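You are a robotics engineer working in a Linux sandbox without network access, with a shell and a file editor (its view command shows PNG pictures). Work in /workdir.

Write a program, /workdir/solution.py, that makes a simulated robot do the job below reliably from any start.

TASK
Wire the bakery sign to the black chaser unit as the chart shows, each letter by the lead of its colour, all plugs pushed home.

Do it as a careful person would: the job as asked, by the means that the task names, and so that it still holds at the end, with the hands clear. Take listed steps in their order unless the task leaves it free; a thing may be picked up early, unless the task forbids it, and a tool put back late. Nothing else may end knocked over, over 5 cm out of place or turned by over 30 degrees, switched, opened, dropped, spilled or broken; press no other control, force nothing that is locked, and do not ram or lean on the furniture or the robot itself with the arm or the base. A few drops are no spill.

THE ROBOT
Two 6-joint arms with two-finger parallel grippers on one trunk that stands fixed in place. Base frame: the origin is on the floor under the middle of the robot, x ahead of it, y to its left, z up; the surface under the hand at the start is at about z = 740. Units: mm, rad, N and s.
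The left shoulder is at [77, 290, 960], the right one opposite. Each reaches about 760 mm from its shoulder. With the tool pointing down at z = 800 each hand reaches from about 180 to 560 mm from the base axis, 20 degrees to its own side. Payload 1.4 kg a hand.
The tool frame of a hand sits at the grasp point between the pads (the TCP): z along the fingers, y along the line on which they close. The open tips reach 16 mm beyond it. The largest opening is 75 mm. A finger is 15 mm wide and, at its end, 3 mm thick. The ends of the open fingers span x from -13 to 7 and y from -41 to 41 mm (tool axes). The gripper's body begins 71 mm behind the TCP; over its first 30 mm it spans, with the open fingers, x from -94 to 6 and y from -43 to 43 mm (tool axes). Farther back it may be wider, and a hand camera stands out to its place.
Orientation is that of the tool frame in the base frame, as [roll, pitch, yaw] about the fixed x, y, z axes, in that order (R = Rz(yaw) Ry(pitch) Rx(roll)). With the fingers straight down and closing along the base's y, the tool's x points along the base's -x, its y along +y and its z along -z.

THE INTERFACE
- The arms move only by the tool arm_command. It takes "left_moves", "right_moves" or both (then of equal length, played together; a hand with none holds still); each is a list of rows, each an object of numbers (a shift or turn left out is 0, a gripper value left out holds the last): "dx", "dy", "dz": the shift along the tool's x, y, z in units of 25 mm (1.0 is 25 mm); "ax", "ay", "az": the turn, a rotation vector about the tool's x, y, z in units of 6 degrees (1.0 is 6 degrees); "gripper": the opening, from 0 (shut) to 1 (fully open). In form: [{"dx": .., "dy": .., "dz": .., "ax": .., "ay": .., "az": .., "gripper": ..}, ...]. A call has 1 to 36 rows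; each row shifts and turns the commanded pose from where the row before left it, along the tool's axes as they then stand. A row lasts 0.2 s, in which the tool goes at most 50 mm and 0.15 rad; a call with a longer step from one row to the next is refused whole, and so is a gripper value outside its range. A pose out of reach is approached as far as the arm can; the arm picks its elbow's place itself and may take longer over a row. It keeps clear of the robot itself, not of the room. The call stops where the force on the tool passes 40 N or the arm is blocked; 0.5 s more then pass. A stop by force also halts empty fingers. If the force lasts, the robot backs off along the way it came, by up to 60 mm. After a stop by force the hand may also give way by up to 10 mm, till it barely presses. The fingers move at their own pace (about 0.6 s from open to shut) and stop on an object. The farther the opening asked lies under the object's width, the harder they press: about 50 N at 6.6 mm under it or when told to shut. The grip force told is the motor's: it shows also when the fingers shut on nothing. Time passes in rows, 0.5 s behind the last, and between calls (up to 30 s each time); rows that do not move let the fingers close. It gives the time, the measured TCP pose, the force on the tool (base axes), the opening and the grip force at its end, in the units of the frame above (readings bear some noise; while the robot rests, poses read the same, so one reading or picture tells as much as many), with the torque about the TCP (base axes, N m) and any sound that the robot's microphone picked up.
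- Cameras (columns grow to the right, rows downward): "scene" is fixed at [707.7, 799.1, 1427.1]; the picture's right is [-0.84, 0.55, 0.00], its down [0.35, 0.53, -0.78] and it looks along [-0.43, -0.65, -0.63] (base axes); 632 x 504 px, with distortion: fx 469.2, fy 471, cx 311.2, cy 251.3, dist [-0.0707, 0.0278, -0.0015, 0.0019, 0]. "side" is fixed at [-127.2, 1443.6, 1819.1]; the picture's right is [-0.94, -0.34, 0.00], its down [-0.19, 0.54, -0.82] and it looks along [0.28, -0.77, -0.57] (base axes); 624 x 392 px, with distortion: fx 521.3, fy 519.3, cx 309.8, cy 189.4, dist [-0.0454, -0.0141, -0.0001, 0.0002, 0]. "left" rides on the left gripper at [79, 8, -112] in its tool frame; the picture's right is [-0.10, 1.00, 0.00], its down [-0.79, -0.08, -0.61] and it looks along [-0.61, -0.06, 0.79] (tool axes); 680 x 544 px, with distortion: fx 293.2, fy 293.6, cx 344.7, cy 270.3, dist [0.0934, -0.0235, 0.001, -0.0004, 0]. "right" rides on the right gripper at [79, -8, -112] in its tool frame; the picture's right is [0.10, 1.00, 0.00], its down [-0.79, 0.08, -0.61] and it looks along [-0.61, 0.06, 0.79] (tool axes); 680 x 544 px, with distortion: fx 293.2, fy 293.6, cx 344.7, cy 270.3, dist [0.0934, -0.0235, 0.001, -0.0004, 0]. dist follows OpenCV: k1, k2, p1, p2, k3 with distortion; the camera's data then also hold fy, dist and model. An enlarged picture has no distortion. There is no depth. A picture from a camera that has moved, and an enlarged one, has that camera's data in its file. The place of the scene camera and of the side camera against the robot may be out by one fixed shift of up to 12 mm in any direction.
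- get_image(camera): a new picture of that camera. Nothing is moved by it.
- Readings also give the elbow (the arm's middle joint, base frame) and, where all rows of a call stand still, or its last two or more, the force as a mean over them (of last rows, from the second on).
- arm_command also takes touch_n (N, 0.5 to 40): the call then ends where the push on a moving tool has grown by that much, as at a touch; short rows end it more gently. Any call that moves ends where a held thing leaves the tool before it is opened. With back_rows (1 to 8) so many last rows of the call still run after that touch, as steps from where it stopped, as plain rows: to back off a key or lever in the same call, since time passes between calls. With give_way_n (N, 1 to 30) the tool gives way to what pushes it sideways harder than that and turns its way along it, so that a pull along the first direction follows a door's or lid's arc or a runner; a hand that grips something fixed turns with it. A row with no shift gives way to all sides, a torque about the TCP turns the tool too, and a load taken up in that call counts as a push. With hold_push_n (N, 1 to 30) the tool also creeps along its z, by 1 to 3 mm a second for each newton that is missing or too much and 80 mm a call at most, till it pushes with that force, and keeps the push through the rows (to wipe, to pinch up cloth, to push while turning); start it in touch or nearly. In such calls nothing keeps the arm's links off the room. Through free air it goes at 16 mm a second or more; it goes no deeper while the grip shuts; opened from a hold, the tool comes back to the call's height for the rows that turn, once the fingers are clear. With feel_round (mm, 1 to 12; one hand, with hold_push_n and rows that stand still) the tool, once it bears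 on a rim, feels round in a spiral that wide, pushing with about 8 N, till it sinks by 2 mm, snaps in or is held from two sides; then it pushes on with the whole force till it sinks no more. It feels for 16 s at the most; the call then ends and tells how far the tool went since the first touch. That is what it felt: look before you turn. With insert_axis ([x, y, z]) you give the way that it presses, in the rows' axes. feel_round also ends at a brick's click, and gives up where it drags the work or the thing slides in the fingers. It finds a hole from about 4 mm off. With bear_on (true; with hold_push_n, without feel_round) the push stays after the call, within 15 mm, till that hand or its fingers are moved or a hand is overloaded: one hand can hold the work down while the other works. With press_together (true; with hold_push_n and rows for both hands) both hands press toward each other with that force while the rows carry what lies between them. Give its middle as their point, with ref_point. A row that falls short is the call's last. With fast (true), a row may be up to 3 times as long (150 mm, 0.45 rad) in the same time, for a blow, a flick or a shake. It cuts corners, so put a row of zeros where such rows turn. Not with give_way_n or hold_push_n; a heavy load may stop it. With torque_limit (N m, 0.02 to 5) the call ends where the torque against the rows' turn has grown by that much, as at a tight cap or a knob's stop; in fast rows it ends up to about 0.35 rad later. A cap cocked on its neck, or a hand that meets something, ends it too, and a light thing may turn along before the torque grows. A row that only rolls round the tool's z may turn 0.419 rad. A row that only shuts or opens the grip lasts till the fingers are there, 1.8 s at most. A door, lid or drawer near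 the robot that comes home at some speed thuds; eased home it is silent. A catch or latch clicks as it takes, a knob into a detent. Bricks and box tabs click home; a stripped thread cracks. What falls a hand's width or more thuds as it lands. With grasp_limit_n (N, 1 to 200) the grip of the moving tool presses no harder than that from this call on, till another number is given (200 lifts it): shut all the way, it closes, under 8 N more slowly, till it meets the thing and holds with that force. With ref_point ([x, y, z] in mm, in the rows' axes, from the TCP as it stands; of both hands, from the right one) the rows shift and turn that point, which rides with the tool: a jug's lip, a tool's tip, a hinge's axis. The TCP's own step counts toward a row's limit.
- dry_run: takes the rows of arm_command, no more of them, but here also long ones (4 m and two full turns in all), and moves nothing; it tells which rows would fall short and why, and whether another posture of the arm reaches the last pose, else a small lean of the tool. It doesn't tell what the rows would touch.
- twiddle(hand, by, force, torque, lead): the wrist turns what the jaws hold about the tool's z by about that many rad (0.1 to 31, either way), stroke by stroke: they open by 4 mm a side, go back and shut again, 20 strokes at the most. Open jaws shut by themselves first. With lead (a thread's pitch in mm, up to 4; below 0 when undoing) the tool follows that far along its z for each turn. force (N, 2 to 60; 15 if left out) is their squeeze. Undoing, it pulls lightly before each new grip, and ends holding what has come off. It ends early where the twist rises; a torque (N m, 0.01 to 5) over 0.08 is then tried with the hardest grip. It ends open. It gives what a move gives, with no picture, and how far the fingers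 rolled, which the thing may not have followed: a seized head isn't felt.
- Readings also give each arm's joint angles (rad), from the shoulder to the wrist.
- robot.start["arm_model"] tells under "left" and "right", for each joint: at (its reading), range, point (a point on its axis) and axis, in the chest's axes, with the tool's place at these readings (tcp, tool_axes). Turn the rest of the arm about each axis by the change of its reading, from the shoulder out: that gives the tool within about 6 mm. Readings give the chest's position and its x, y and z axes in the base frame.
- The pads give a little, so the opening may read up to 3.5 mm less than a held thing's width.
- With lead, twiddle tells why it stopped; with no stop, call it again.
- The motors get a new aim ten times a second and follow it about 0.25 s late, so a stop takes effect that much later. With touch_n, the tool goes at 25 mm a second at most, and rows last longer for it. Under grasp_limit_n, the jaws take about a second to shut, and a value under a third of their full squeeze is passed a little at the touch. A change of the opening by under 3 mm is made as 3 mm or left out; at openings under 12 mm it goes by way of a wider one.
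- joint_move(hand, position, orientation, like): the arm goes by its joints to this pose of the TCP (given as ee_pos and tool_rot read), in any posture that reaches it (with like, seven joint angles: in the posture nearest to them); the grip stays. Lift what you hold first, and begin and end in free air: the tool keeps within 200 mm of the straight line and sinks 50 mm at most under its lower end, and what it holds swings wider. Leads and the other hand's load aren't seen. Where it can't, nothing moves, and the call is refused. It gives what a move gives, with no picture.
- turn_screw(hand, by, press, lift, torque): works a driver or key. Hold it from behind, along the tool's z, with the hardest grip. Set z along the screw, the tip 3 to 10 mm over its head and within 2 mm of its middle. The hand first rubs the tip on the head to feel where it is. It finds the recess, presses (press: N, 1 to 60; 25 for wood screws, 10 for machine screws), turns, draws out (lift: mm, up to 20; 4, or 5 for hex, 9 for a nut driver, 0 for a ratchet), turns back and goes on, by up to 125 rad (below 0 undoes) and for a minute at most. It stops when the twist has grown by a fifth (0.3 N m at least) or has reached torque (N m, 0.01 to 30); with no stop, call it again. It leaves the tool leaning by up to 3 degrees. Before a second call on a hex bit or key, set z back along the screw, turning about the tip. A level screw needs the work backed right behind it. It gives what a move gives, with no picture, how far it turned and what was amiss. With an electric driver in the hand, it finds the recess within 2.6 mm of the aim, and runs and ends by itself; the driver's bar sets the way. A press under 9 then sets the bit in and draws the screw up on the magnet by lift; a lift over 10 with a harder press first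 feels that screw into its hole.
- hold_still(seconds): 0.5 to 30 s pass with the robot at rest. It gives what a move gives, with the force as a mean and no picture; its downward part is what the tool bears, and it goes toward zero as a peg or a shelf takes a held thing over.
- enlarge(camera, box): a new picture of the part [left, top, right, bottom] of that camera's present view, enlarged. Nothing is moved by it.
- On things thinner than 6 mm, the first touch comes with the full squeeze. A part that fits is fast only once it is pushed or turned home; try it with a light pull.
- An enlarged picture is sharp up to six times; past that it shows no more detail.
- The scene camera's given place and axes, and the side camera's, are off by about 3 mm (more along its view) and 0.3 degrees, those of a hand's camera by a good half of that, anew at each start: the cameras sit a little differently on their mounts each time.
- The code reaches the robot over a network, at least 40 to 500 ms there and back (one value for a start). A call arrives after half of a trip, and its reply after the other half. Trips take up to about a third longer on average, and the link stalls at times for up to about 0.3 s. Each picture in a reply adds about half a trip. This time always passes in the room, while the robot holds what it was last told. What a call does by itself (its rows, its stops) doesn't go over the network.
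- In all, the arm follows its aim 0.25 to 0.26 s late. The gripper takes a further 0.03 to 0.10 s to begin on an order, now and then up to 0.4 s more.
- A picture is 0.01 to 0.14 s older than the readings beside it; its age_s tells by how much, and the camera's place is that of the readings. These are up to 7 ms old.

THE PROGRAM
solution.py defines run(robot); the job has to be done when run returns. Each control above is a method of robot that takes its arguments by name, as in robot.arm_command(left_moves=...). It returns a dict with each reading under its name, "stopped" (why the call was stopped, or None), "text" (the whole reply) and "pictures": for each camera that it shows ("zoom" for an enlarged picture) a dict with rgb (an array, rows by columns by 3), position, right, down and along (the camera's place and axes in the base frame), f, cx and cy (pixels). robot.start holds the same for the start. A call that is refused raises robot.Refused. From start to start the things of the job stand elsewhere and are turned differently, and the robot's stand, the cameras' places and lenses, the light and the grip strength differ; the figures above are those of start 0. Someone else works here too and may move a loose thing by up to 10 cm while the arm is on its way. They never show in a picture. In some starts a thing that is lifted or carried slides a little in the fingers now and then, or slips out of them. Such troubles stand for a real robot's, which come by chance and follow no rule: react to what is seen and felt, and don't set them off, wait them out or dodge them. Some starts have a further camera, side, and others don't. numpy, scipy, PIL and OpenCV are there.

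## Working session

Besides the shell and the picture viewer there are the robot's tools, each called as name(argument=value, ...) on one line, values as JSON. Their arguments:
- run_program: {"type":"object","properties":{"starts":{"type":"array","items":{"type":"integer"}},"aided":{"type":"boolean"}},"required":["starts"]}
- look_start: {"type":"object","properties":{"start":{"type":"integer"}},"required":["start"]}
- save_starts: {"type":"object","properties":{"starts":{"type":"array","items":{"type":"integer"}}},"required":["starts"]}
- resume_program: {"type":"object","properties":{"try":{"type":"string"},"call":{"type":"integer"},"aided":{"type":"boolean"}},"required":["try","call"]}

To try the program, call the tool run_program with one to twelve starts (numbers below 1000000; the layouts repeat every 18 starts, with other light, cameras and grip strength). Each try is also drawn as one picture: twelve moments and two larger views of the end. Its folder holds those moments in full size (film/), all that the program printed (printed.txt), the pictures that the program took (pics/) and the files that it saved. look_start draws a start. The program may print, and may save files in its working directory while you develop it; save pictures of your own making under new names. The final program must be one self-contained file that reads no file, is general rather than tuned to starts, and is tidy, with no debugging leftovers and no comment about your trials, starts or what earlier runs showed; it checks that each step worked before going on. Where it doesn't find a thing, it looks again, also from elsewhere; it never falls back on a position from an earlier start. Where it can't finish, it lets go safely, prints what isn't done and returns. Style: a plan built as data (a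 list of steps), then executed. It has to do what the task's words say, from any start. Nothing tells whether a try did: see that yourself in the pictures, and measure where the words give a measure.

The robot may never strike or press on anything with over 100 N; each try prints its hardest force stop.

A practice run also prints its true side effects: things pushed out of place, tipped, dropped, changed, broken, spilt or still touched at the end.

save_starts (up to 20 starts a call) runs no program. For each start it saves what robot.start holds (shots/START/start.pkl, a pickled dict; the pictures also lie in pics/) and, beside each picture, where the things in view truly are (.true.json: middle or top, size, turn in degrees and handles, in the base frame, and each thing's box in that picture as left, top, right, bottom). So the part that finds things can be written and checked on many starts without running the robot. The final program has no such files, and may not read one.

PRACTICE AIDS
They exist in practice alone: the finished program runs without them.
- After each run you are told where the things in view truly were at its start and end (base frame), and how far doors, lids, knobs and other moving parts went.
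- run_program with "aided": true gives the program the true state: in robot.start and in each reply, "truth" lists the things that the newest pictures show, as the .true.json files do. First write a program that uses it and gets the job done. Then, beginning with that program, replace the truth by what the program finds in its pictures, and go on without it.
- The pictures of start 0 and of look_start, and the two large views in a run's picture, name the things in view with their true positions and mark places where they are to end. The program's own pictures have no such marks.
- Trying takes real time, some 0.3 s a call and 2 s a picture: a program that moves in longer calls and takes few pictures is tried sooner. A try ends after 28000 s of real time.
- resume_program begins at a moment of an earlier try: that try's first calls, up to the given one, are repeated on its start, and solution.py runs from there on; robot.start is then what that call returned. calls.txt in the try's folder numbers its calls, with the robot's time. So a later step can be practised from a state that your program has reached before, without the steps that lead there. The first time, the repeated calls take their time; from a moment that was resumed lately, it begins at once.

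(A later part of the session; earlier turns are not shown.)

```bash
cd /workdir && cat src/40_plug.py src/45_chart.py src/50_room.py
```

```text
# ---------------------------------------------------------------- a plug, and its pose from its colour and outline

# A plug's frame lies amid its body: x toward the pin, y and z across the flats.
BODY = np.array([13.9, 6.37, 6.37])
ROUNDING = 2.2
PIN_END, PIN_RADIUS = 23.0, 2.7
PIN_RINGS = np.array([[20.8, PIN_RADIUS], [PIN_END, 1.35]])
RELIEF_END, RELIEF_RADII = -23.0, (4.25, 3.0)
CORNERS = np.array([[i, j, k] for i in (-1, 1) for j in (-1, 1) for k in (-1, 1)], float)
BENCH_TONE = np.array([1.14, 1.0, 0.74])
HUES = {"red": (0, 11), "orange": (24, 9), "yellow": (48, 11), "green": (137, 35), "blue": (221, 25)}
COLOURS = list(HUES) + ["white"]


def units(vectors):
    return vectors / np.linalg.norm(vectors, axis=-1, keepdims=True)


def ramp(values, low, high):
    return np.clip((values - low) / (high - low), 0, 1)


def bench_colour(rgb):
    """The colour that the bench top has in a picture."""
    pixels = rgb[::3, ::3].reshape(-1, 3).astype(np.float32)
    ratios = pixels / (pixels[:, 1:2] + 1) / BENCH_TONE
    tan = (np.abs(ratios - 1).max(1) < 0.14) & (pixels[:, 1] > 60)
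    return np.median(pixels[tan], axis=0) if tan.sum() > 200 else 150 * BENCH_TONE


def tint(view, colour, shaded=False):
    """For each pixel how well it fits a lead's colour, from 0 to 1."""
    rgb = cv2.GaussianBlur(view.rgb.astype(np.float32), (0, 0), 0.7) * view.arm.balance.astype(np.float32)
    hue, strength, value = cv2.split(cv2.cvtColor(rgb, cv2.COLOR_RGB2HSV))
    light = value / np.float32((bench_colour(view.rgb) * view.arm.balance).max())
    if colour == "white":
        return ramp(strength, 0.26, 0.16) * ramp(light, *((0.3, 0.45) if shaded else (0.5, 0.8)))
    middle, width = HUES[colour]
    least = 0.45 if colour in ("orange", "yellow") else 0.25
    vivid = np.maximum(ramp(strength, least, least + 0.2), ramp(strength * light, least, least + 0.25))
    return ramp(np.abs(wrapped(hue - middle)), 1.4 * width, 0.8 * width) * vivid * ramp(value, 12, 30)


def sample(image, pixels):
    table = pixels.reshape(-1, pixels.shape[-2], 2).astype(np.float32)
    return cv2.remap(image, table, None, cv2.INTER_LINEAR, borderMode=cv2.BORDER_REPLICATE).astype(np.float32)


def behind_body(points, eye, margin):
    """Whether the line of sight through each point crosses the plug's body (all in the plug's frame)."""
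    rays = points - eye
    rays = np.where(np.abs(rays) < 1e-9, 1e-9, rays)
    a, b = (-BODY - margin - eye) / rays, (BODY + margin - eye) / rays
    return np.minimum(a, b).max(-1) < np.maximum(a, b).min(-1)


def outline(eye):
    """Points of a plug's outline as seen from eye, their outward normals, and which of them are the pin's."""
    corners = CORNERS * (BODY - ROUNDING)
    sight = unit(-eye)
    across = unit(np.cross(sight, np.eye(3)[np.abs(sight).argmin()]))
    drawn = (corners - eye) @ np.array([across, np.cross(sight, across)]).T / ((corners - eye) @ sight)[:, None]
    ring = corners[cv2.convexHull(drawn.astype(np.float32), returnPoints=False).ravel()]
    ahead = np.roll(ring, -1, 0)
    sides = units(np.cross(ahead - ring, ring - eye))
    sides *= np.sign((sides * ring).sum(1))[:, None]
    side = unit(np.cross(X, eye))
    points, normals = [], []
    for a, b, normal, before in zip(ring, ahead, sides, np.roll(sides, 1, 0)):
        shares = np.linspace(0, 1, int(np.linalg.norm(np.cross(b - a, sight)) / 1.2) + 2)
        for place, out in [(a, unit(normal + before))] + [(a + share * (b - a), normal) for share in shares]:
            place = place + ROUNDING * out
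            stem = RELIEF_RADII[0] if place[0] < 0 else PIN_RADIUS if eye[0] > BODY[0] else -1
            if abs(out[0]) < 0.3 or abs(side @ place) > stem + 0.6:
                points.append(place)
                normals.append(out)
    body = len(points)
    for sign in (-1, 1):
        for x in np.arange(RELIEF_END + 1, -BODY[0], 1.2):
            points.append(X * x + sign * side * np.interp(-x, (BODY[0], -RELIEF_END), RELIEF_RADII))
            normals.append(sign * side)
    relief = len(points)
    for sign in (-1, 1):
        for x in np.arange(BODY[0] + 1, PIN_RINGS[0, 0], 1.0):
            points.append(X * x + sign * side * PIN_RADIUS)
            normals.append(sign * side)
    out = unit(np.cross(side, X * PIN_END - eye))
    out *= np.sign(out[0])
    for swing in (-1.2, -0.6, -0.3, -0.1, 0.1, 0.3, 0.6, 1.2):
        normal = unit(out + swing * side)
        outward = normal - X * normal[0]
        x, radius = PIN_RINGS[(PIN_RINGS @ [normal[0], np.linalg.norm(outward)]).argmax()]
        points.append(X * x + radius * unit(outward))
        normals.append(normal)
    points, normals, index = np.array(points), np.array(normals), np.arange(len(points))
    free = (index < body) | ~behind_body(points, eye, 0.0)
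    return points[free], normals[free], (index >= relief)[free]


def match_plug(view, tinted, pose, shifts, band, rear=-99.0):
    """For some shifts of a pose, how well the plug's colour ends at its outline, from a place on its axis forward."""
    points, normals, pin = outline(apply(inv(pose), view.pose[:3, 3]))
    used = ~pin & (points[:, 0] > rear)
    if not used.any():
        return np.zeros(len(shifts))
    points, normals = points[used], normals[used]
    lengthwise = np.abs(normals[:, 0]) > 0.5 * np.abs(normals[:, 0]).max()
    weights = np.where(lengthwise, 0.45 / lengthwise.sum(), 0.55 / max(1, (~lengthwise).sum()))
    stem = np.outer([-20, -23, -26, 22, 25, 28] if rear < RELIEF_END else [], X)
    probes = np.vstack([points - band * normals, points + band * normals, stem])
    weights = np.r_[weights, -weights, np.sign(stem[:, 0]) * -0.08]
    return sample(tinted, view.pixels(apply(pose, probes) + shifts[:, None])) @ weights / (1 + 0.04 * len(stem))


def match_pin(view, pose, shifts, band):
    """For some shifts of a pose, how well the pin ends where it stops standing out from what lies behind."""
    eye = apply(inv(pose), view.pose[:3, 3])
    points, normals, pin = outline(eye)
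    end = pin & (normals[:, 0] > 0.3)
    if not end.any():
        return np.zeros(len(shifts))
    side = unit(np.cross(X, eye))
    ground = [X * x + side * out for x in (PIN_END - 1, PIN_END + 2) for out in (-4.2, 4.2)]
    probes = np.vstack([points[end] - band * normals[end], points[end] + band * normals[end], ground])
    colours = sample(view.rgb, view.pixels(apply(pose, probes) + shifts[:, None]))
    behind = np.median(colours[:, -4:], axis=1, keepdims=True)
    shade = np.log((colours[:, :-4] + 15) / (behind + 15))
    odd = ramp(np.abs(shade.mean(2)) + 2 * np.ptp(shade, axis=2), 0.15, 0.4)
    return odd[:, :end.sum()].mean(1) - odd[:, end.sum():].mean(1)


def edge_offsets(view, tinted, points, normals, pin, reach):
    """How far along each normal the plug's edge lies (mm), and how sharp it is."""
    rays = points - view.pose[:3, 3]
    pixel = np.linalg.norm(rays.mean(0)) / view.lens[0, 0]
    steps = np.arange(-reach - 3 * pixel, reach + 3 * pixel, pixel / 2)
    along = units(np.cross(normals, rays))
    lines = shares = 0
    for shift in (-0.3, 0, 0.3):
        pixels = view.pixels((points + shift * along)[:, None] + steps[None, :, None] * normals[:, None])
        lines, shares = lines + sample(view.rgb, pixels) / 3, shares + sample(tinted, pixels) / 3
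    slope = np.linalg.norm(gaussian_filter1d(lines, 2.4, axis=1, order=1), axis=2)
    slope /= np.sqrt(gaussian_filter1d(lines.mean(2), 4, axis=1) + 20)
    fall = np.clip(-12 * gaussian_filter1d(shares, 5, axis=1, order=1), 0.05, 1)
    gate = np.where(pin[:, None], 1.0, fall)
    best = (slope * gate * np.exp(-0.5 * (steps / reach) ** 2))[:, 1:-1].argmax(1) + 1
    rows = np.arange(len(best))
    a, b, c = (slope[rows, best + k] for k in (-1, 0, 1))
    fraction = np.clip((a - c) / np.minimum(2 * (a - 2 * b + c), -1e-6), -1, 1)
    return steps[best] + fraction * pixel / 2, b * gate[rows, best] * view.shows(points, 4)


def beside_pads(points, eye):
    """Which points of a held plug's outline the fingers may cover (all in the tool's frame)."""
    corner = np.array([6.5, 0, 17]) - eye
    return (np.cross(corner, points - eye)[:, 1] < 0) & (np.abs(points[:, 1]) > 5)


def fit_plug(view, tinted, guess, spread, reaches=(1.5, 1.0, 0.6, 0.4, 0.4), tool=None):
    """The plug's pose near a guess that fits the edges in a view, and the share of its outline that was found."""
    pose = guess
    for reach in reaches:
        points, normals, pin = outline(apply(inv(pose), view.pose[:3, 3]))
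        if tool is not None:
            seen = ~beside_pads(apply(inv(tool) @ pose, points), apply(inv(tool), view.pose[:3, 3]))
            points, normals, pin = points[seen], normals[seen], pin[seen]
        misses, sharp = edge_offsets(view, tinted, apply(pose, points), normals @ pose[:3, :3].T, pin, reach)
        slopes, weights = np.c_[np.cross(points, normals), normals], ramp(sharp, 0.03, 0.15)
        gone = np.r_[turn_of(inv(guess) @ pose), apply(inv(guess), pose[:3, 3])]
        change = np.zeros(6)
        for scale in (1.0, 0.5, 0.25, 0.2, 0.2):
            trust = weights / (1 + ((misses - slopes @ change) / (scale * max(reach, 0.7))) ** 2) / (0.3 * reach) ** 2
            change = np.linalg.solve(slopes.T @ (slopes * trust[:, None]) + np.diag(spread ** -2.0),
                                     slopes.T @ (trust * misses) - gone / spread ** 2)
        pose = pose @ frame(change[3:], turn(change[:3]))
    return float(np.mean((weights > 0.2) & (np.abs(misses - slopes @ change) < 0.3))), pose


def grid(first, second, reach, step):
    steps = np.arange(-reach, reach + step / 2, step)
    return (steps[:, None, None] * first + steps[None, :, None] * second).reshape(-1, 3)


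def lying(place, direction):
    """A plug that lies flat with its pin toward a direction (degrees)."""
    return frame(place, turn(Z * np.radians(direction)))


def held(x, z, angle):
    """A plug between the pads, in the tool's frame; its pin is turned from the fingers' way toward the camera."""
    return frame([x, 0, z], turn(Y * np.radians(angle - 90)))


def held_angle(hold):
    return np.degrees(np.arctan2(hold[0, 0], hold[2, 0]))


def as_held(pose):
    """A plug's pose in the tool's frame once the pads have squared it up."""
    return held(pose[0, 3], pose[2, 3], held_angle(pose))


def match_lying(view, tinted, place, directions, reach):
    """The best match of a lying plug within reach of a place, as (score, pose)."""
    for shifts, band in ((grid(X, Y, reach, 2), 2.0), (grid(X, Y, 2.1, 0.7), 1.8)):
        scores = np.array([match_plug(view, tinted, lying(place, d), shifts, band) for d in directions])
        i, j = np.unravel_index(scores.argmax(), scores.shape)
        place, direction = place + shifts[j], directions[i]
        directions = direction + np.arange(-6, 7, 3)
    return float(scores.max()), lying(place, direction)


def resting_plug(view, tinted, flat, floor):
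    """The fit of a plug on the bench, as (quality, pose). If it does not lie flat, its cable has rolled or tipped it."""
    fits = [fit_plug(view, tinted, flat, np.array([0.01, 0.03, 0.1, 3, 3, 0.3]))]
    for roll, pitch in product((0, 22, 45, 68), (0, 12, 24, -10)) if fits[0][0] < 0.75 else ():
        pose = flat @ frame(axes=Rotation.from_euler("xy", (roll, -pitch), degrees=True).as_matrix())
        sight = pose[:3, 3] - view.pose[:3, 3]
        pose = moved(pose, sight / sight[2] * (floor + ROUNDING - apply(pose, CORNERS * (BODY - ROUNDING))[:, 2].min()))
        shifts = grid(X, Y, 4, 0.8)
        pose = moved(pose, shifts[match_plug(view, tinted, pose, shifts, 1.0).argmax()])
        quality, pose = fit_plug(view, tinted, pose, np.array([0.12, 0.08, 0.1, 1, 1, 1]), (2, 1.5, 1, 0.6, 0.4, 0.4))
        fits.append((quality * (quality > 0.8), pose))
    return max(fits, key=lambda fit: fit[0])


def lying_plugs(view, colour, height, allowed):
    """The plugs of a colour that a view shows lying at a height and at allowed places, as (score, pose), the best first."""
    tinted = tint(view, colour)
    ahead = view.pose[:3, 3] + 120 * view.pose[:3, 2]
    image, places = view.flat(np.r_[ahead[:2], height], X, Y, 330, 330, 1.0, tinted)
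    inside = cv2.distanceTransform((cv2.blur(image, (3, 3)) > 0.35).astype(np.uint8), cv2.DIST_L2, 5)
    inside = cv2.GaussianBlur(inside, (0, 0), 2.5)
    peaks = (inside == cv2.dilate(inside, disc(15))) & (inside > 2.2) & (inside < 13)
    spots = places[peaks][np.argsort(np.abs(inside[peaks] - 6))]
    found = []
    for spot in spots[allowed(spots)][:10]:
        score, plug = match_lying(view, tinted, spot, range(0, 360, 12), 12)
        if all(apart(plug, other)[0] > 10 for _, other in found):
            found.append((score, plug))
    return sorted(found, key=lambda match: -match[0])


def clutter(view, height):
    """Places on the bench that a view shows covered by something, as an array of points."""
    ahead = view.pose[:3, 3] + 120 * view.pose[:3, 2]
    image, places = view.flat(np.r_[ahead[:2], height], X, Y, 330, 330, 1.0)
    image = cv2.GaussianBlur(image, (0, 0), 0.8) + 4
    bench = bench_colour(view.rgb) + 4
    shade = np.log(image / bench)
    odd = (np.ptp(shade, axis=2) > 0.22) & (image.max(2) > 0.45 * bench.max())
    return places[::2, ::2][(cv2.blur(odd.astype(np.float32), (3, 3)) > 0.6)[::2, ::2] & view.shows(places[::2, ::2], 2)]


def held_plugs(view, colour, tool, guess, angles, reach):
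    """For each angle the score and the pose (in the tool's frame) of a held plug that is up to reach mm off a guess."""
    tinted = tint(view, colour, shaded=True)
    rear = 0.0 if colour == "white" and held_angle(guess) > 0 else -99.0
    sight = unit(apply(tool, guess[:3, 3]) - view.pose[:3, 3])
    steps = np.array(np.meshgrid(np.arange(-reach, reach, 0.45), (-4, -2, 0, 2, 4), np.linspace(-2.4, 2.4, 7))).reshape(3, -1).T
    shifts = steps @ [unit(np.cross(tool[:3, 1], sight)), sight, tool[:3, 1]]

    def scores(pose, shifts):
        return (match_plug(view, tinted, pose, shifts, 0.6, rear) + 0.3 * match_pin(view, pose, shifts, 0.6)) / 1.3

    fits = []
    for angle in angles:
        pose = tool @ held(guess[0, 3], guess[2, 3], angle)
        pose = moved(pose, shifts[(scores(pose, shifts) - 0.002 * steps[:, 1] ** 2 - 0.005 * steps[:, 2] ** 2).argmax()])
        quality, pose = fit_plug(view, tinted, pose, np.array([0.01, 0.006, 0.01, 2, 0.7, 2]), (0.6, 0.4, 0.4), tool)
        fits.append((0.75 * scores(pose, np.zeros((1, 3)))[0] + 0.25 * quality, inv(tool) @ pose))
    return fits



# ---------------------------------------------------------------- the chart

# The chart leans behind the sign. Its own frame has x toward its right and y toward its foot.
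CHART = frame([445, 0, 175], np.array([-Y, unit([-0.5, 0, -0.866]), unit([0.866, 0, -0.5])]).T)
CHART_LETTERS = np.array([[65 * (k - 2.5), -82, 0] for k in range(6)], float)
CHART_OUTPUTS = np.array([[41.5 * (k - 2.5), 92, 0] for k in range(6)], float)
LETTERS = "BAKERY"
ENDS = ("chaser", "sign")


class Lead(namedtuple("Lead", "letter colour output")):
    """A line of the chart: the letter and the chaser's output that it joins, both counted from the left."""

    def socket(self, end):
        return CHASER_SOCKETS[self.output] if end == "chaser" else SIGN_SOCKETS[self.letter]

    def task(self, end):
        socket = "output %d" % (self.output + 1) if end == "chaser" else "letter " + LETTERS[self.letter]
        return "plug the %s lead into %s" % (self.colour, socket)


def chart_leads(view, rig):
    """The leads that the chart calls for, or None if it can't be read."""
    chart = rig @ CHART

    def drawn(image=None):
        return view.flat(chart[:3, 3], chart[:3, 0], chart[:3, 1], 280, 190, 1.0, image)

    def row(mask, usual):
        signs = [b for b in blobs(mask, places) if 60 < b[1] < 1100 and 8 < b[2] < 40 and 16 < b[3] < 55]
        return np.array([blob[0] for _, blob in pair_up(signs, apply(chart, usual), 70)])

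    image, places = drawn()
    grey = image.min(2)
    ground, peak = cv2.morphologyEx(grey, cv2.MORPH_OPEN, disc(7)), cv2.dilate(grey, disc(7))
    masks = {colour: drawn(tint(view, colour))[0] > 0.4 for colour in HUES}
    letters = row(masks["red"], CHART_LETTERS)
    outputs = row((grey > (ground + peak) / 2) & (ground < 0.65 * peak), CHART_OUTPUTS)
    if len(letters) < 6 or len(outputs) < 6:
        log('chart rows', len(letters), len(outputs))  #dev
        return None
    down = (places - letters.mean(0)) @ chart[:3, 1] / ((outputs.mean(0) - letters.mean(0)) @ chart[:3, 1])
    leads = []
    for colour, mask in masks.items():
        ends = []
        for marks, low, high in ((letters, 0.17, 0.27), (outputs, 0.72, 0.82)):
            points = places[mask & (down > low) & (down < high)]
            near = np.abs((marks[:, None] - points) @ chart[:3, 0]) < 14
            ends.append(int(near.sum(1).argmax()) if near.sum() > 20 else None)
        leads.append(Lead(ends[0], colour, ends[1]))
    # The white line does not stand out from the paper: it joins what the others leave free.
    letters = set(range(6)) - {lead.letter for lead in leads}
    outputs = set(range(6)) - {lead.output for lead in leads}
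    if len(letters) > 1 or len(outputs) > 1:
        log('chart lines', leads)  #dev
        return None
    return sorted(leads + [Lead(letters.pop(), "white", outputs.pop())])

# ---------------------------------------------------------------- where a hand has room

# Boxes in the rig's frame: the chaser, the sign's foot, its letters, and the chart's stand.
FIXTURES = np.array([[(-38.5, -129, -CHASER_TOP), (38.5, 129, 0)],
                     [(SIGN_FACE, -252, -CHASER_TOP), (275, 252, 12)],
                     [(243, -250, -CHASER_TOP), (265, 250, 113)],
                     [(340, -260, -CHASER_TOP), (520, 260, 300)]])
BENCH = np.array([(-115, -420, -99), (330, 450, 99)], float)
PLUG_BOXES = {"chaser": [(-8, -8, 0), (8, 8, 37)], "sign": [(-37, -8, -8), (0, 8, 8)]}
CHEST_PLATE = np.array([(-200, -410, 800), (150, 410, 845)], float)
LENS = np.array([86.0, 0, -118])
PAD = np.array([-5.0, 0, 9])
WRIST_RADIUS = 38.0
ELBOW_ROOM = 169.0
CRUISE = 120.0


def line(corners, step=7):
    corners = np.array(corners, float)
    return np.vstack([np.linspace(a, b, int(np.linalg.norm(b - a) / step) + 2) for a, b in zip(corners, corners[1:])])


SPINE = line([X * -40, X * PIN_END])
FINGER = line([(6, 0, -70), (6, 0, 16), (-10, 0, 16), (-24, 0, 0), (-42, 0, -23), (-60, 0, -39), (-94, 0, -55)])
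FINGER_THICKNESS = np.interp(FINGER[:, 2], (-58, -12, 16), (21, 7, 3))
PALM = np.vstack([line([(6, -43, z), (6, 43, z), (-94, 43, z), (-94, -43, z), (6, -43, z)], 15) for z in (-60, -100)]
                 + [line([(6, 0, -95), LENS + Z * 14], 15), LENS + CORNERS * (14, 22, 14)])


def box_gap(points, box):
    """How far points keep from a box; below zero inside it."""
    out = np.maximum(box[0] - points, points - box[1])
    return np.linalg.norm(np.maximum(out, 0), axis=-1) + np.minimum(out.max(-1), 0)


def hidden_by(points, eye, boxes):
    """Whether a box stands between the eye and each point."""
    rays = np.where(np.abs(points - eye) < 1e-9, 1e-9, points - eye)
    hidden = np.zeros(points.shape[:-1], bool)
    for low, high in boxes:
        a, b = (low - eye) / rays, (high - eye) / rays
        enters, leaves = np.minimum(a, b).max(-1), np.maximum(a, b).min(-1)
        hidden |= (enters < leaves) & (enters < 1) & (leaves > 0)
    return hidden


def fingers(width):
    """Points on the inner and outer edges of both fingers, in the tool's frame."""
    return np.vstack([FINGER + np.outer(width / 2 + FINGER_THICKNESS * out, side * Y) for side in (-1, 1) for out in (0, 1)])


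def least_gap(points, boxes):
    return box_gap(np.asarray(points)[:, None], np.transpose(boxes, (1, 0, 2))).min()


def hand_points(width):
    return np.vstack([fingers(width), PALM])


def wrist_points(arm, joints):
    """The middles of the wrist's motors, in the tool's frame."""
    tool, points, bases = arm.chain(joints)
    return apply(inv(tool), [points[3], points[4], points[4] + 30 * bases[4, 0]])


def off_the_chest(told):
    """Whether the robot lets its hand be sent to a pose, for the plate at its chest."""
    return all(box_gap(apply(told, points), CHEST_PLATE).min() > least for points, least in ((LENS, 36), (FINGER, 24), (PALM, 19)))


def posture(arm, pose, push=(0, 0, 0), spare=10):
    """Joint angles for a pose that leave some reach to spare and allow a push (N), or None."""
    joints = arm.joints_for(pose, arm.ready)
    if joints is None:
        return None
    sent = joints + arm.yielding(joints, push)
    inside = (np.minimum(joints, sent) > arm.limits[:, 0] + 0.04) & (np.maximum(joints, sent) < arm.limits[:, 1] - 0.04)
    told, points, _ = arm.chain(joints)
    clear = np.hypot(*points[2, :2]) > ELBOW_ROOM and off_the_chest(told) and off_the_chest(arm.chain(sent)[0])
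    farther = moved(told, spare * unit((told[:3, 3] - arm.base) * [1, 1, 0]))
    return joints if inside.all() and clear and arm.solve(farther, joints) is not None else None
```

```bash
cd /workdir && cat src/55_pin.py src/60_job.py
```

```text
# ---------------------------------------------------------------- feeling for a socket

PIN = PIN_END - BODY[0]
TEST_PUSH = 7.0
# Each shove is a force (N) and how far the plug is rocked meanwhile (degrees).
SHOVES = {"chaser": ((13, 0), (17, 2), (21, -3), (25, 4), (29, -4), (32, 6)),
          "sign": ((13, 0), (16, 3), (19, -4), (21, 4), (22, -7), (23, 7))}
ROCKING = np.array([(0, 0), (1, 0), (0, 0.6), (-1, 0), (0, -0.6), (0.5, 0), (0, 0)])


class Pin:
    """A held plug's pin at a socket. Places are a depth along the socket and two figures across it, as read."""

    def __init__(self, cell, arm, mouth):
        self.cell, self.arm, self.mouth = cell, arm, mouth
        self.nose = apply(cell.hold, X * PIN_END)
        self.snaps = cell.snaps
        self.face = 0.0

    def at(self, depth, across=(0, 0), lean=(0, 0)):
        axes = (self.mouth @ frame(axes=turn(np.radians(np.r_[0, lean]))) @ inv(self.cell.hold))[:3, :3]
        return frame(apply(self.mouth, np.r_[depth, across]) - axes @ self.nose, axes)

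    @property
    def tip(self):
        return apply(inv(self.mouth) @ self.arm.pose, self.nose)

    @property
    def snapped(self):
        return self.cell.snaps > self.snaps

    def bears(self, pose, force):
        return posture(self.arm, pose, force * self.mouth[:3, 0], 0) is not None

    def push(self, poses, forces, step=10):
        """Goes through poses while pushing along the socket, and gives the depth at the end."""
        poses = [self.cell.within_reach(self.arm, pose) for pose in poses]
        self.cell.go(self.arm, *poses, step=step, swing=0.06, push=np.outer(forces, self.mouth[:3, 0]), point=self.nose)
        return self.tip[0]

    def land(self, across):
        """Sets the pin down lightly on the face, and gives the place."""
        self.draw_out(self.face + 3.5)
        self.cell.go(self.arm, self.at(min(self.tip[0], self.face - 5), self.tip[1:]), self.at(self.face - 4, across), step=7)
        self.cell.check_grip(self.arm)
        self.push([self.at(self.face + 1, across)], [0.5], step=2.5)
        return self.tip[1:]

    def draw_out(self, depth):
        """Pulls harder and harder till the pin is no deeper than a depth."""
        for pull in (2, 5, 9, 14, 19, 24):
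            if self.tip[0] > depth:
                self.push([self.at(self.face - 5, self.tip[1:])] * 2, [-pull, 0])

    def ease(self):
        self.push([self.at(self.tip[0], self.tip[1:])], [0.5])

    def back_off(self):
        self.draw_out(self.face - 1)
        self.cell.go(self.arm, self.at(min(self.tip[0], -8), self.tip[1:]), self.at(-20), step=8)

    def feel_face(self):
        """Finds the depth of the face beside the socket, and gives the depth there under the test push."""
        beside = np.array([7.5, 0])
        self.cell.go(self.arm, self.at(-9, beside), step=10)
        self.face = -1.0
        across = self.land(beside)
        self.face = self.tip[0]
        for _ in range(3):
            last, self.face = self.face, self.push([self.at(self.face + 2, across)], [2])
            if self.face - last < 1.8:
                break
        pressed = self.push([self.at(self.face + 2, across)], [TEST_PUSH])
        log('face: last %.1f light %.1f pressed %.1f' % (last, self.face, pressed), np.array(across), self.tip, self.arm.force)  #dev
        return pressed if 0 < pressed - self.face < 3.5 else self.face + 1.7

    def push_home(self, across, shoves):
        """Shoves harder and harder till the plug snaps in or turns out not to be in the socket. Gives how far it sank."""
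        for force, rock in shoves:
            straight = self.at(self.face + PIN - 1, across)
            while force > 10 and not self.bears(straight, force):
                force -= 2
            poses = [self.at(self.face + PIN - 1, across, lean) for lean in (rock * ROCKING if rock else np.zeros((3, 2)))]
            poses = [pose if self.bears(pose, force) else straight for pose in poses]
            sunk = self.push(poses + poses[-1:], [force] * len(poses) + [2], step=18) - self.face
            log('   shove %d: depth %.1f' % (force, sunk), self.tip, self.arm.width)  #dev
            self.cell.check_grip(self.arm)
            if self.snapped or sunk > PIN + 3 or (sunk < 1.5 and force > shoves[0][0]):
                break
            across = (across + self.tip[1:]) / 2
        STATS.append('%d%s' % (force, '' if self.snapped else '!'))  #dev
        return sunk

    def seek(self, shoves, tries=14):
        """Tries the likeliest places for the socket in turn. Tells whether the plug seems to have gone home."""
        pressed = self.feel_face()
        if self.face < -9:
            raise Trouble("something holds the plug back")
        if self.face > 10:
            return False
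        sight = self.cell.hold[:3, :3].T @ unit(self.nose - LENS)
        places = grid(Y, Z, 6, 0.25)[:, 1:]
        off = np.linalg.norm((places - 0.6 * np.clip(self.face, -3, 3) * sight[1:] / sight[0]) / (1.1, 1.4), axis=1)
        belief = np.exp(-0.5 * off ** 2) + 0.04 * np.exp(-0.125 * off ** 2)
        side, trim = int(np.sqrt(len(places))), np.zeros(2)
        for _ in range(tries):
            across = places[cv2.GaussianBlur(belief.reshape(side, side), (0, 0), 3.5).argmax()]
            landed = self.land(across + trim)
            if np.linalg.norm(landed - across) > 8:
                return False
            trim = np.clip(trim + 0.4 * (across - landed), -2, 2)
            gain = self.push([self.at(self.face + 2, landed)], [TEST_PUSH]) - pressed
            log('peck', across, 'landed', landed, 'gain %.1f' % gain, self.tip)  #dev
            STATS.append('.')  #dev
            if gain > 1.0 or self.snapped:
                sunk = self.push_home(landed, shoves)
                if self.snapped or PIN - 2 < sunk < PIN + 3:
                    return True
                if sunk > 3.5:
                    return False
            if gain < -1.5:
                self.face, pressed = min(self.face, pressed + gain - 0.8), pressed + gain + 0.5
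            belief *= 1 - 0.9 * np.exp(-(np.linalg.norm(places - landed, axis=1) / 1.5) ** 4)
        return False


# ---------------------------------------------------------------- handling the leads

# A way of taking a lying plug: its pin toward the camera (way -1) or away from it (way 1), the hand's tilt and roll,
# how far behind the plug's middle the pads come, how far they are open, and by how much they turn the plug as they shut.
Take = namedtuple("Take", "way tilt roll back opening skew", defaults=[0])
TAKES = {"chaser": [Take(-1, tilt, 0, 10.5, opening) for opening in (30, 24)
                    for tilt in (-10, -5, -15, -20, 0, -25, -30, 5)],
         "sign": [Take(1, tilt, roll, 4.6, opening) for opening in (30, 24)
                  for roll in (0, -8, 8, -15, 15) for tilt in (22, 26, 30, 18)]}
SKEWS = {"chaser": (0, -12, 12), "sign": (0, -12, 12, -24, 24)}
ANY_TAKE = [Take(way, tilt, roll, back, opening, skew)
            for back, opening, tilts in ((5, 26, (15, 30, 0, 45, -15, -30)), (12, 22, (15, 30, 0, 45, -15, -30)),
                                         (18, 20, (0, 12, -12, 25, -25)), (32, 16, (0, 12, -12, 25, -25, 40)))
            for skew in (0, -15, 15) for roll in (0, -15, 15) for tilt in tilts for way in (1, -1)]
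BODY_WIDTHS = (10.5, 14)
HOLD_ANGLES = np.arange(-100, 86, 2.5)


class Hands(Cell):
    """Moves the hands about the rig, and finds, takes and sets down plugs."""

    def __init__(self, robot):
        super().__init__(robot)
        self.plugged = set()
        self.litter = np.zeros((0, 3))
        self.hold = None
        self.votes = np.zeros(len(HOLD_ANGLES))
        self.widths = (0, 0)

    @property
    def floor(self):
        return self.rig[2, 3] - CHASER_TOP

    def local(self, points):
        return apply(inv(self.rig), points)

    def boxes(self):
        """The fixtures and the plugs that are in, in the rig's frame."""
        return np.array(list(FIXTURES) + [lead.socket(end) + PLUG_BOXES[end] for end, lead in self.plugged])

    def gap(self, pose, points):
        """How far points that ride with a pose keep from the rig."""
        return least_gap(apply(inv(self.rig) @ pose, points), self.boxes())

    def lead_gap(self, points):
        """How far points of the rig's frame keep, as seen from above, from the leads that are in at both ends."""
        runs = [line([lead.socket("chaser"), lead.socket("sign") - 30 * X]) for end, lead in self.plugged if end == "sign"]
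        return min((np.linalg.norm((run[:, None] - points)[..., :2], axis=2).min() for run in runs), default=99.0)

    def fits(self, arm, pose, width=13, push=(0, 0, 0), gap=1.5):
        if self.gap(pose, hand_points(width)) < gap:
            return False
        joints = posture(arm, pose, push)
        return joints is not None and self.gap(pose, wrist_points(arm, joints)) > WRIST_RADIUS + gap

    def in_sight(self, eye, points):
        return ~hidden_by(self.local(points), self.local(eye), self.boxes() + [[-2], [2]]) \
            & ~hidden_by(points, eye, [CHEST_PLATE + [[-6], [6]]])

    def bearing(self, arm, point):
        """The yaw at which an arm reaches straight out to a point of the rig."""
        return heading(self.rig[:3, :3].T @ (apply(self.rig, point) - arm.base))

    def nearest_first(self, point):
        return sorted(self.arms.values(), key=lambda arm: np.linalg.norm(point - arm.base))

    def raised(self, arm, pose, height):
        """The pose lifted to a height over the rig; leant outward, and then eased toward home, as far as the reach calls for."""
        lifted = moved(pose, Z * max(0.0, self.rig[2, 3] + height - pose[2, 3]))
        for share in np.linspace(0, 1, 11):
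            eased = frame(between(lifted, arm.home, share ** 3)[:3, 3], between(lifted, arm.home, share)[:3, :3])
            across = unit(np.cross(eased[:3, 3] - arm.base, Z))
            for lean in list(range(0, 73, 6)) + [-6, -12, -18]:
                leant = about(eased[:3, 3], across * np.radians(lean)) @ eased
                if posture(arm, leant) is not None:
                    return leant
        return arm.home

    def aloft(self, arm, point, tilt=20):
        """A pose over a point of the rig, with the hand reaching straight out."""
        return self.raised(arm, self.at_rig(point, self.bearing(arm, point), tilt), -99)

    def travel(self, arm, target, height=CRUISE, **options):
        """Up, across and down to a pose."""
        first, last = self.raised(arm, arm.pose, height), self.raised(arm, target, height)
        joints = (posture(arm, first) + posture(arm, last)) / 2
        middle = frame((first[:3, 3] + last[:3, 3]) / 2, arm.chain(joints)[0][:3, :3])
        vias = [middle] if apart(first, last)[1] > 60 and posture(arm, middle) is not None else []
        self.go(arm, first, *vias, last, target, **options)

    def rest(self, arm):
        if apart(arm.pose, arm.home)[0] > 20:
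            self.travel(arm, arm.home, step=45, grip=75)

    def make_way(self, arm):
        for other in self.arms.values():
            if other is not arm:
                self.rest(other)

    # ------------------------------------------------------------ finding a plug

    def look_from(self, place):
        """A picture from above a place of the rig, by the nearer hand."""
        point = np.r_[place, 185.0]
        arm = self.nearest_first(apply(self.rig, point))[0]
        point[0] = max(point[0], arm.home[0, 3] - 20 - self.rig[0, 3])
        pose = self.raised(arm, self.at_rig(point, self.bearing(arm, point) / 3, -6), 0)
        if apart(arm.pose, pose)[0] > 20:
            self.make_way(arm)
            self.travel(arm, pose, step=45, grip=75)
        view = self.look(arm)
        self.sight(view)
        return view

    def likely_plugs(self, view, colour):
        return lying_plugs(view, colour, self.floor + BODY[2], lambda points: self.in_sight(view.pose[:3, 3], points))

    def survey(self, place, colour, wanted):
        """The loose plugs of a colour that are seen from above a place, of those that are wanted."""
        view = self.look_from(place)
        litter = clutter(view, self.floor + 2)
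        self.litter = litter[self.in_sight(view.pose[:3, 3], litter)]
        found = [(score, plug) for score, plug in self.likely_plugs(view, colour)
                 if score > 0.45 and wanted(plug) and self.in_sight(view.pose[:3, 3], plug[:3, 3])
                 and view.shows(apply(plug, np.outer([-26, 26], X))).all()]
        log('survey', view.arm.name, colour, [('%.2f' % s, pd(self, p)) for s, p in found], truth_rig(self, colour))  #dev
        for score, plug in found[:4]:
            plug = plug if score > 0.9 else self.close_look(view.arm, colour, plug, 0.8)
            if plug is not None:
                yield plug

    def room_at(self, plug):
        """How far the nearest cable keeps from a plug's place."""
        points = apply(inv(plug), self.litter)[:, :2]
        return np.hypot(points[:, 0] - np.clip(points[:, 0], -25, 20), points[:, 1]).min(initial=99.0)

    def close_look(self, arm, colour, plug, least):
        """A lying plug's pose from an enlarged picture, or None if it isn't there."""
        view = self.look_at(arm, plug, 22)
        tinted = tint(view, colour)
        score, pose = match_lying(view, tinted, plug[:3, 3], heading(plug[:3, 0]) + np.arange(0, 360, 10), 16)
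        quality, pose = resting_plug(view, tinted, pose, self.floor)
        log('close look %.2f q %.2f' % (score, quality), pd(self, pose), 'moved', pose[:3, 3] - plug[:3, 3])  #dev
        return lying(pose[:3, 3], heading(pose[:3, 0])) if score > least or quality > 0.9 else None

    # ------------------------------------------------------------ taking a plug and setting it down

    def grasp(self, plug, take, rise=1.0):
        """The hand's pose for a lying plug, with the fingertips so far above the bench."""
        plug = plug @ about(X * -take.back, Z * np.radians(take.skew))
        middle, axis = plug[:3, 3], plug[:3, 0]
        rolled = about(middle, axis * np.radians(take.roll))
        pose = rolled @ hand_pose(middle, heading(take.way * axis), take.tilt)
        lowest = apply(pose, fingers(take.opening))[:, 2].min()
        pose = moved(pose, rolled[:3, 2] * (self.floor + rise - lowest) / rolled[2, 2])
        return moved(pose, -axis * ((apply(pose, PAD) - middle) @ axis + take.back))

    def can_take(self, arm, plug, take):
        pose = self.grasp(plug, take)
        above = moved(pose, Z * 30)
        return not hidden_by(apply(plug, X * PIN_END), apply(above, arm.eye[:3, 3]), [CHEST_PLATE + [[-10], [10]]]) \
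            and self.fits(arm, pose, take.opening) and posture(arm, above) is not None

    def roomy(self, plug, takes):
        """The takes for which a hand has room at a lying plug; those that leave little come last."""
        gaps = np.array([self.gap(self.grasp(plug, take), hand_points(take.opening)) for take in takes])
        return [takes[i] for i in np.argsort(-np.minimum(gaps, 5), kind="stable") if gaps[i] > 1.5]

    def pick(self, arm, colour, plug, take):
        """Takes a lying plug and lifts it a little."""
        self.make_way(arm)
        self.travel(arm, moved(self.grasp(plug, take), Z * 30), step=35, grip=take.opening)
        seen = self.close_look(arm, colour, plug, 0.65)
        if seen is None or apart(seen, plug)[1] > 35:
            raise Trouble("the plug is not where it was")
        by_body = take.back < BODY[0]
        self.widths = BODY_WIDTHS if by_body else (2, 14)
        rise = 1.0 if by_body else -1.0
        for _ in range(2):
            pose = self.grasp(seen, take, rise) @ frame(-Y * arm.middle)
            self.go(arm, moved(pose, Z * 12), step=10)
            self.go(arm, moved(pose, Z * 2), step=6)
            self.settle(arm, pose, within=1.2, degrees=2, tries=2)
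            self.grip(arm, 0, grasp_limit_n=12)
            log('shut', arm.width, 'off', arm.pose[:3, 3] - pose[:3, 3])  #dev
            if self.widths[0] + 0.5 < arm.width < self.widths[1]:
                break
            rise += 3.5 if arm.width > self.widths[1] else -2.5
            self.grip(arm, take.opening)
        else:
            raise Trouble("the fingers did not close on the plug")
        if by_body:
            self.grip(arm, 0, grasp_limit_n=200)
        self.hold = as_held(inv(arm.pose) @ seen)
        self.votes[:] = 0
        self.go(arm, moved(pose, Z * 25), step=12)
        self.check_grip(arm)

    def check_grip(self, arm):
        if not self.widths[0] < arm.width < self.widths[1]:
            self.hold = None
            raise Trouble("the plug has left the fingers")

    def measure(self, arm, colour, spread=0):
        """Finds the held plug in an enlarged picture. Its angle may be off by spread; earlier pictures have a say in it."""
        self.check_grip(arm)
        view = self.look_at(arm, arm.pose @ self.hold, 18)
        tried = np.abs(HOLD_ANGLES - held_angle(self.hold)) < spread
        angles = HOLD_ANGLES[tried] if spread else [held_angle(self.hold)]
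        fits = held_plugs(view, colour, arm.pose, self.hold, angles, 9)
        if spread:
            self.votes *= 0.7
            self.votes[tried] += gaussian_filter1d([score for score, _ in fits], 0.6)
        score, hold = fits[self.votes[tried].argmax() if spread else 0]
        log('in hand %.2f' % score, hd(hold), 'tip', apply(hold, X * PIN_END), 'guess', hd(self.hold))  #dev
        if score > 0.55:
            self.hold = hold
        if score > 0.75:
            arm.middle += 0.5 * (hold[1, 3] - arm.middle)

    def let_go(self, arm):
        self.grip(arm, 24)
        self.hold = None
        self.go(arm, self.within_reach(arm, moved(arm.pose, Z * 45)), step=12)

    def set_down(self, arm, pose, height=50):
        """Carries the held plug to a pose of the hand, lowered till the plug or the fingers meet the bench, and lets go."""
        points = np.vstack([fingers(24), apply(self.hold, np.vstack([CORNERS * BODY, X * PIN_END]))])
        pose = moved(pose, Z * (self.floor + 1 - apply(pose, points)[:, 2].min()))
        self.travel(arm, moved(pose, Z * 12), height, step=20)
        self.go(arm, pose, step=5)
        self.let_go(arm)
```

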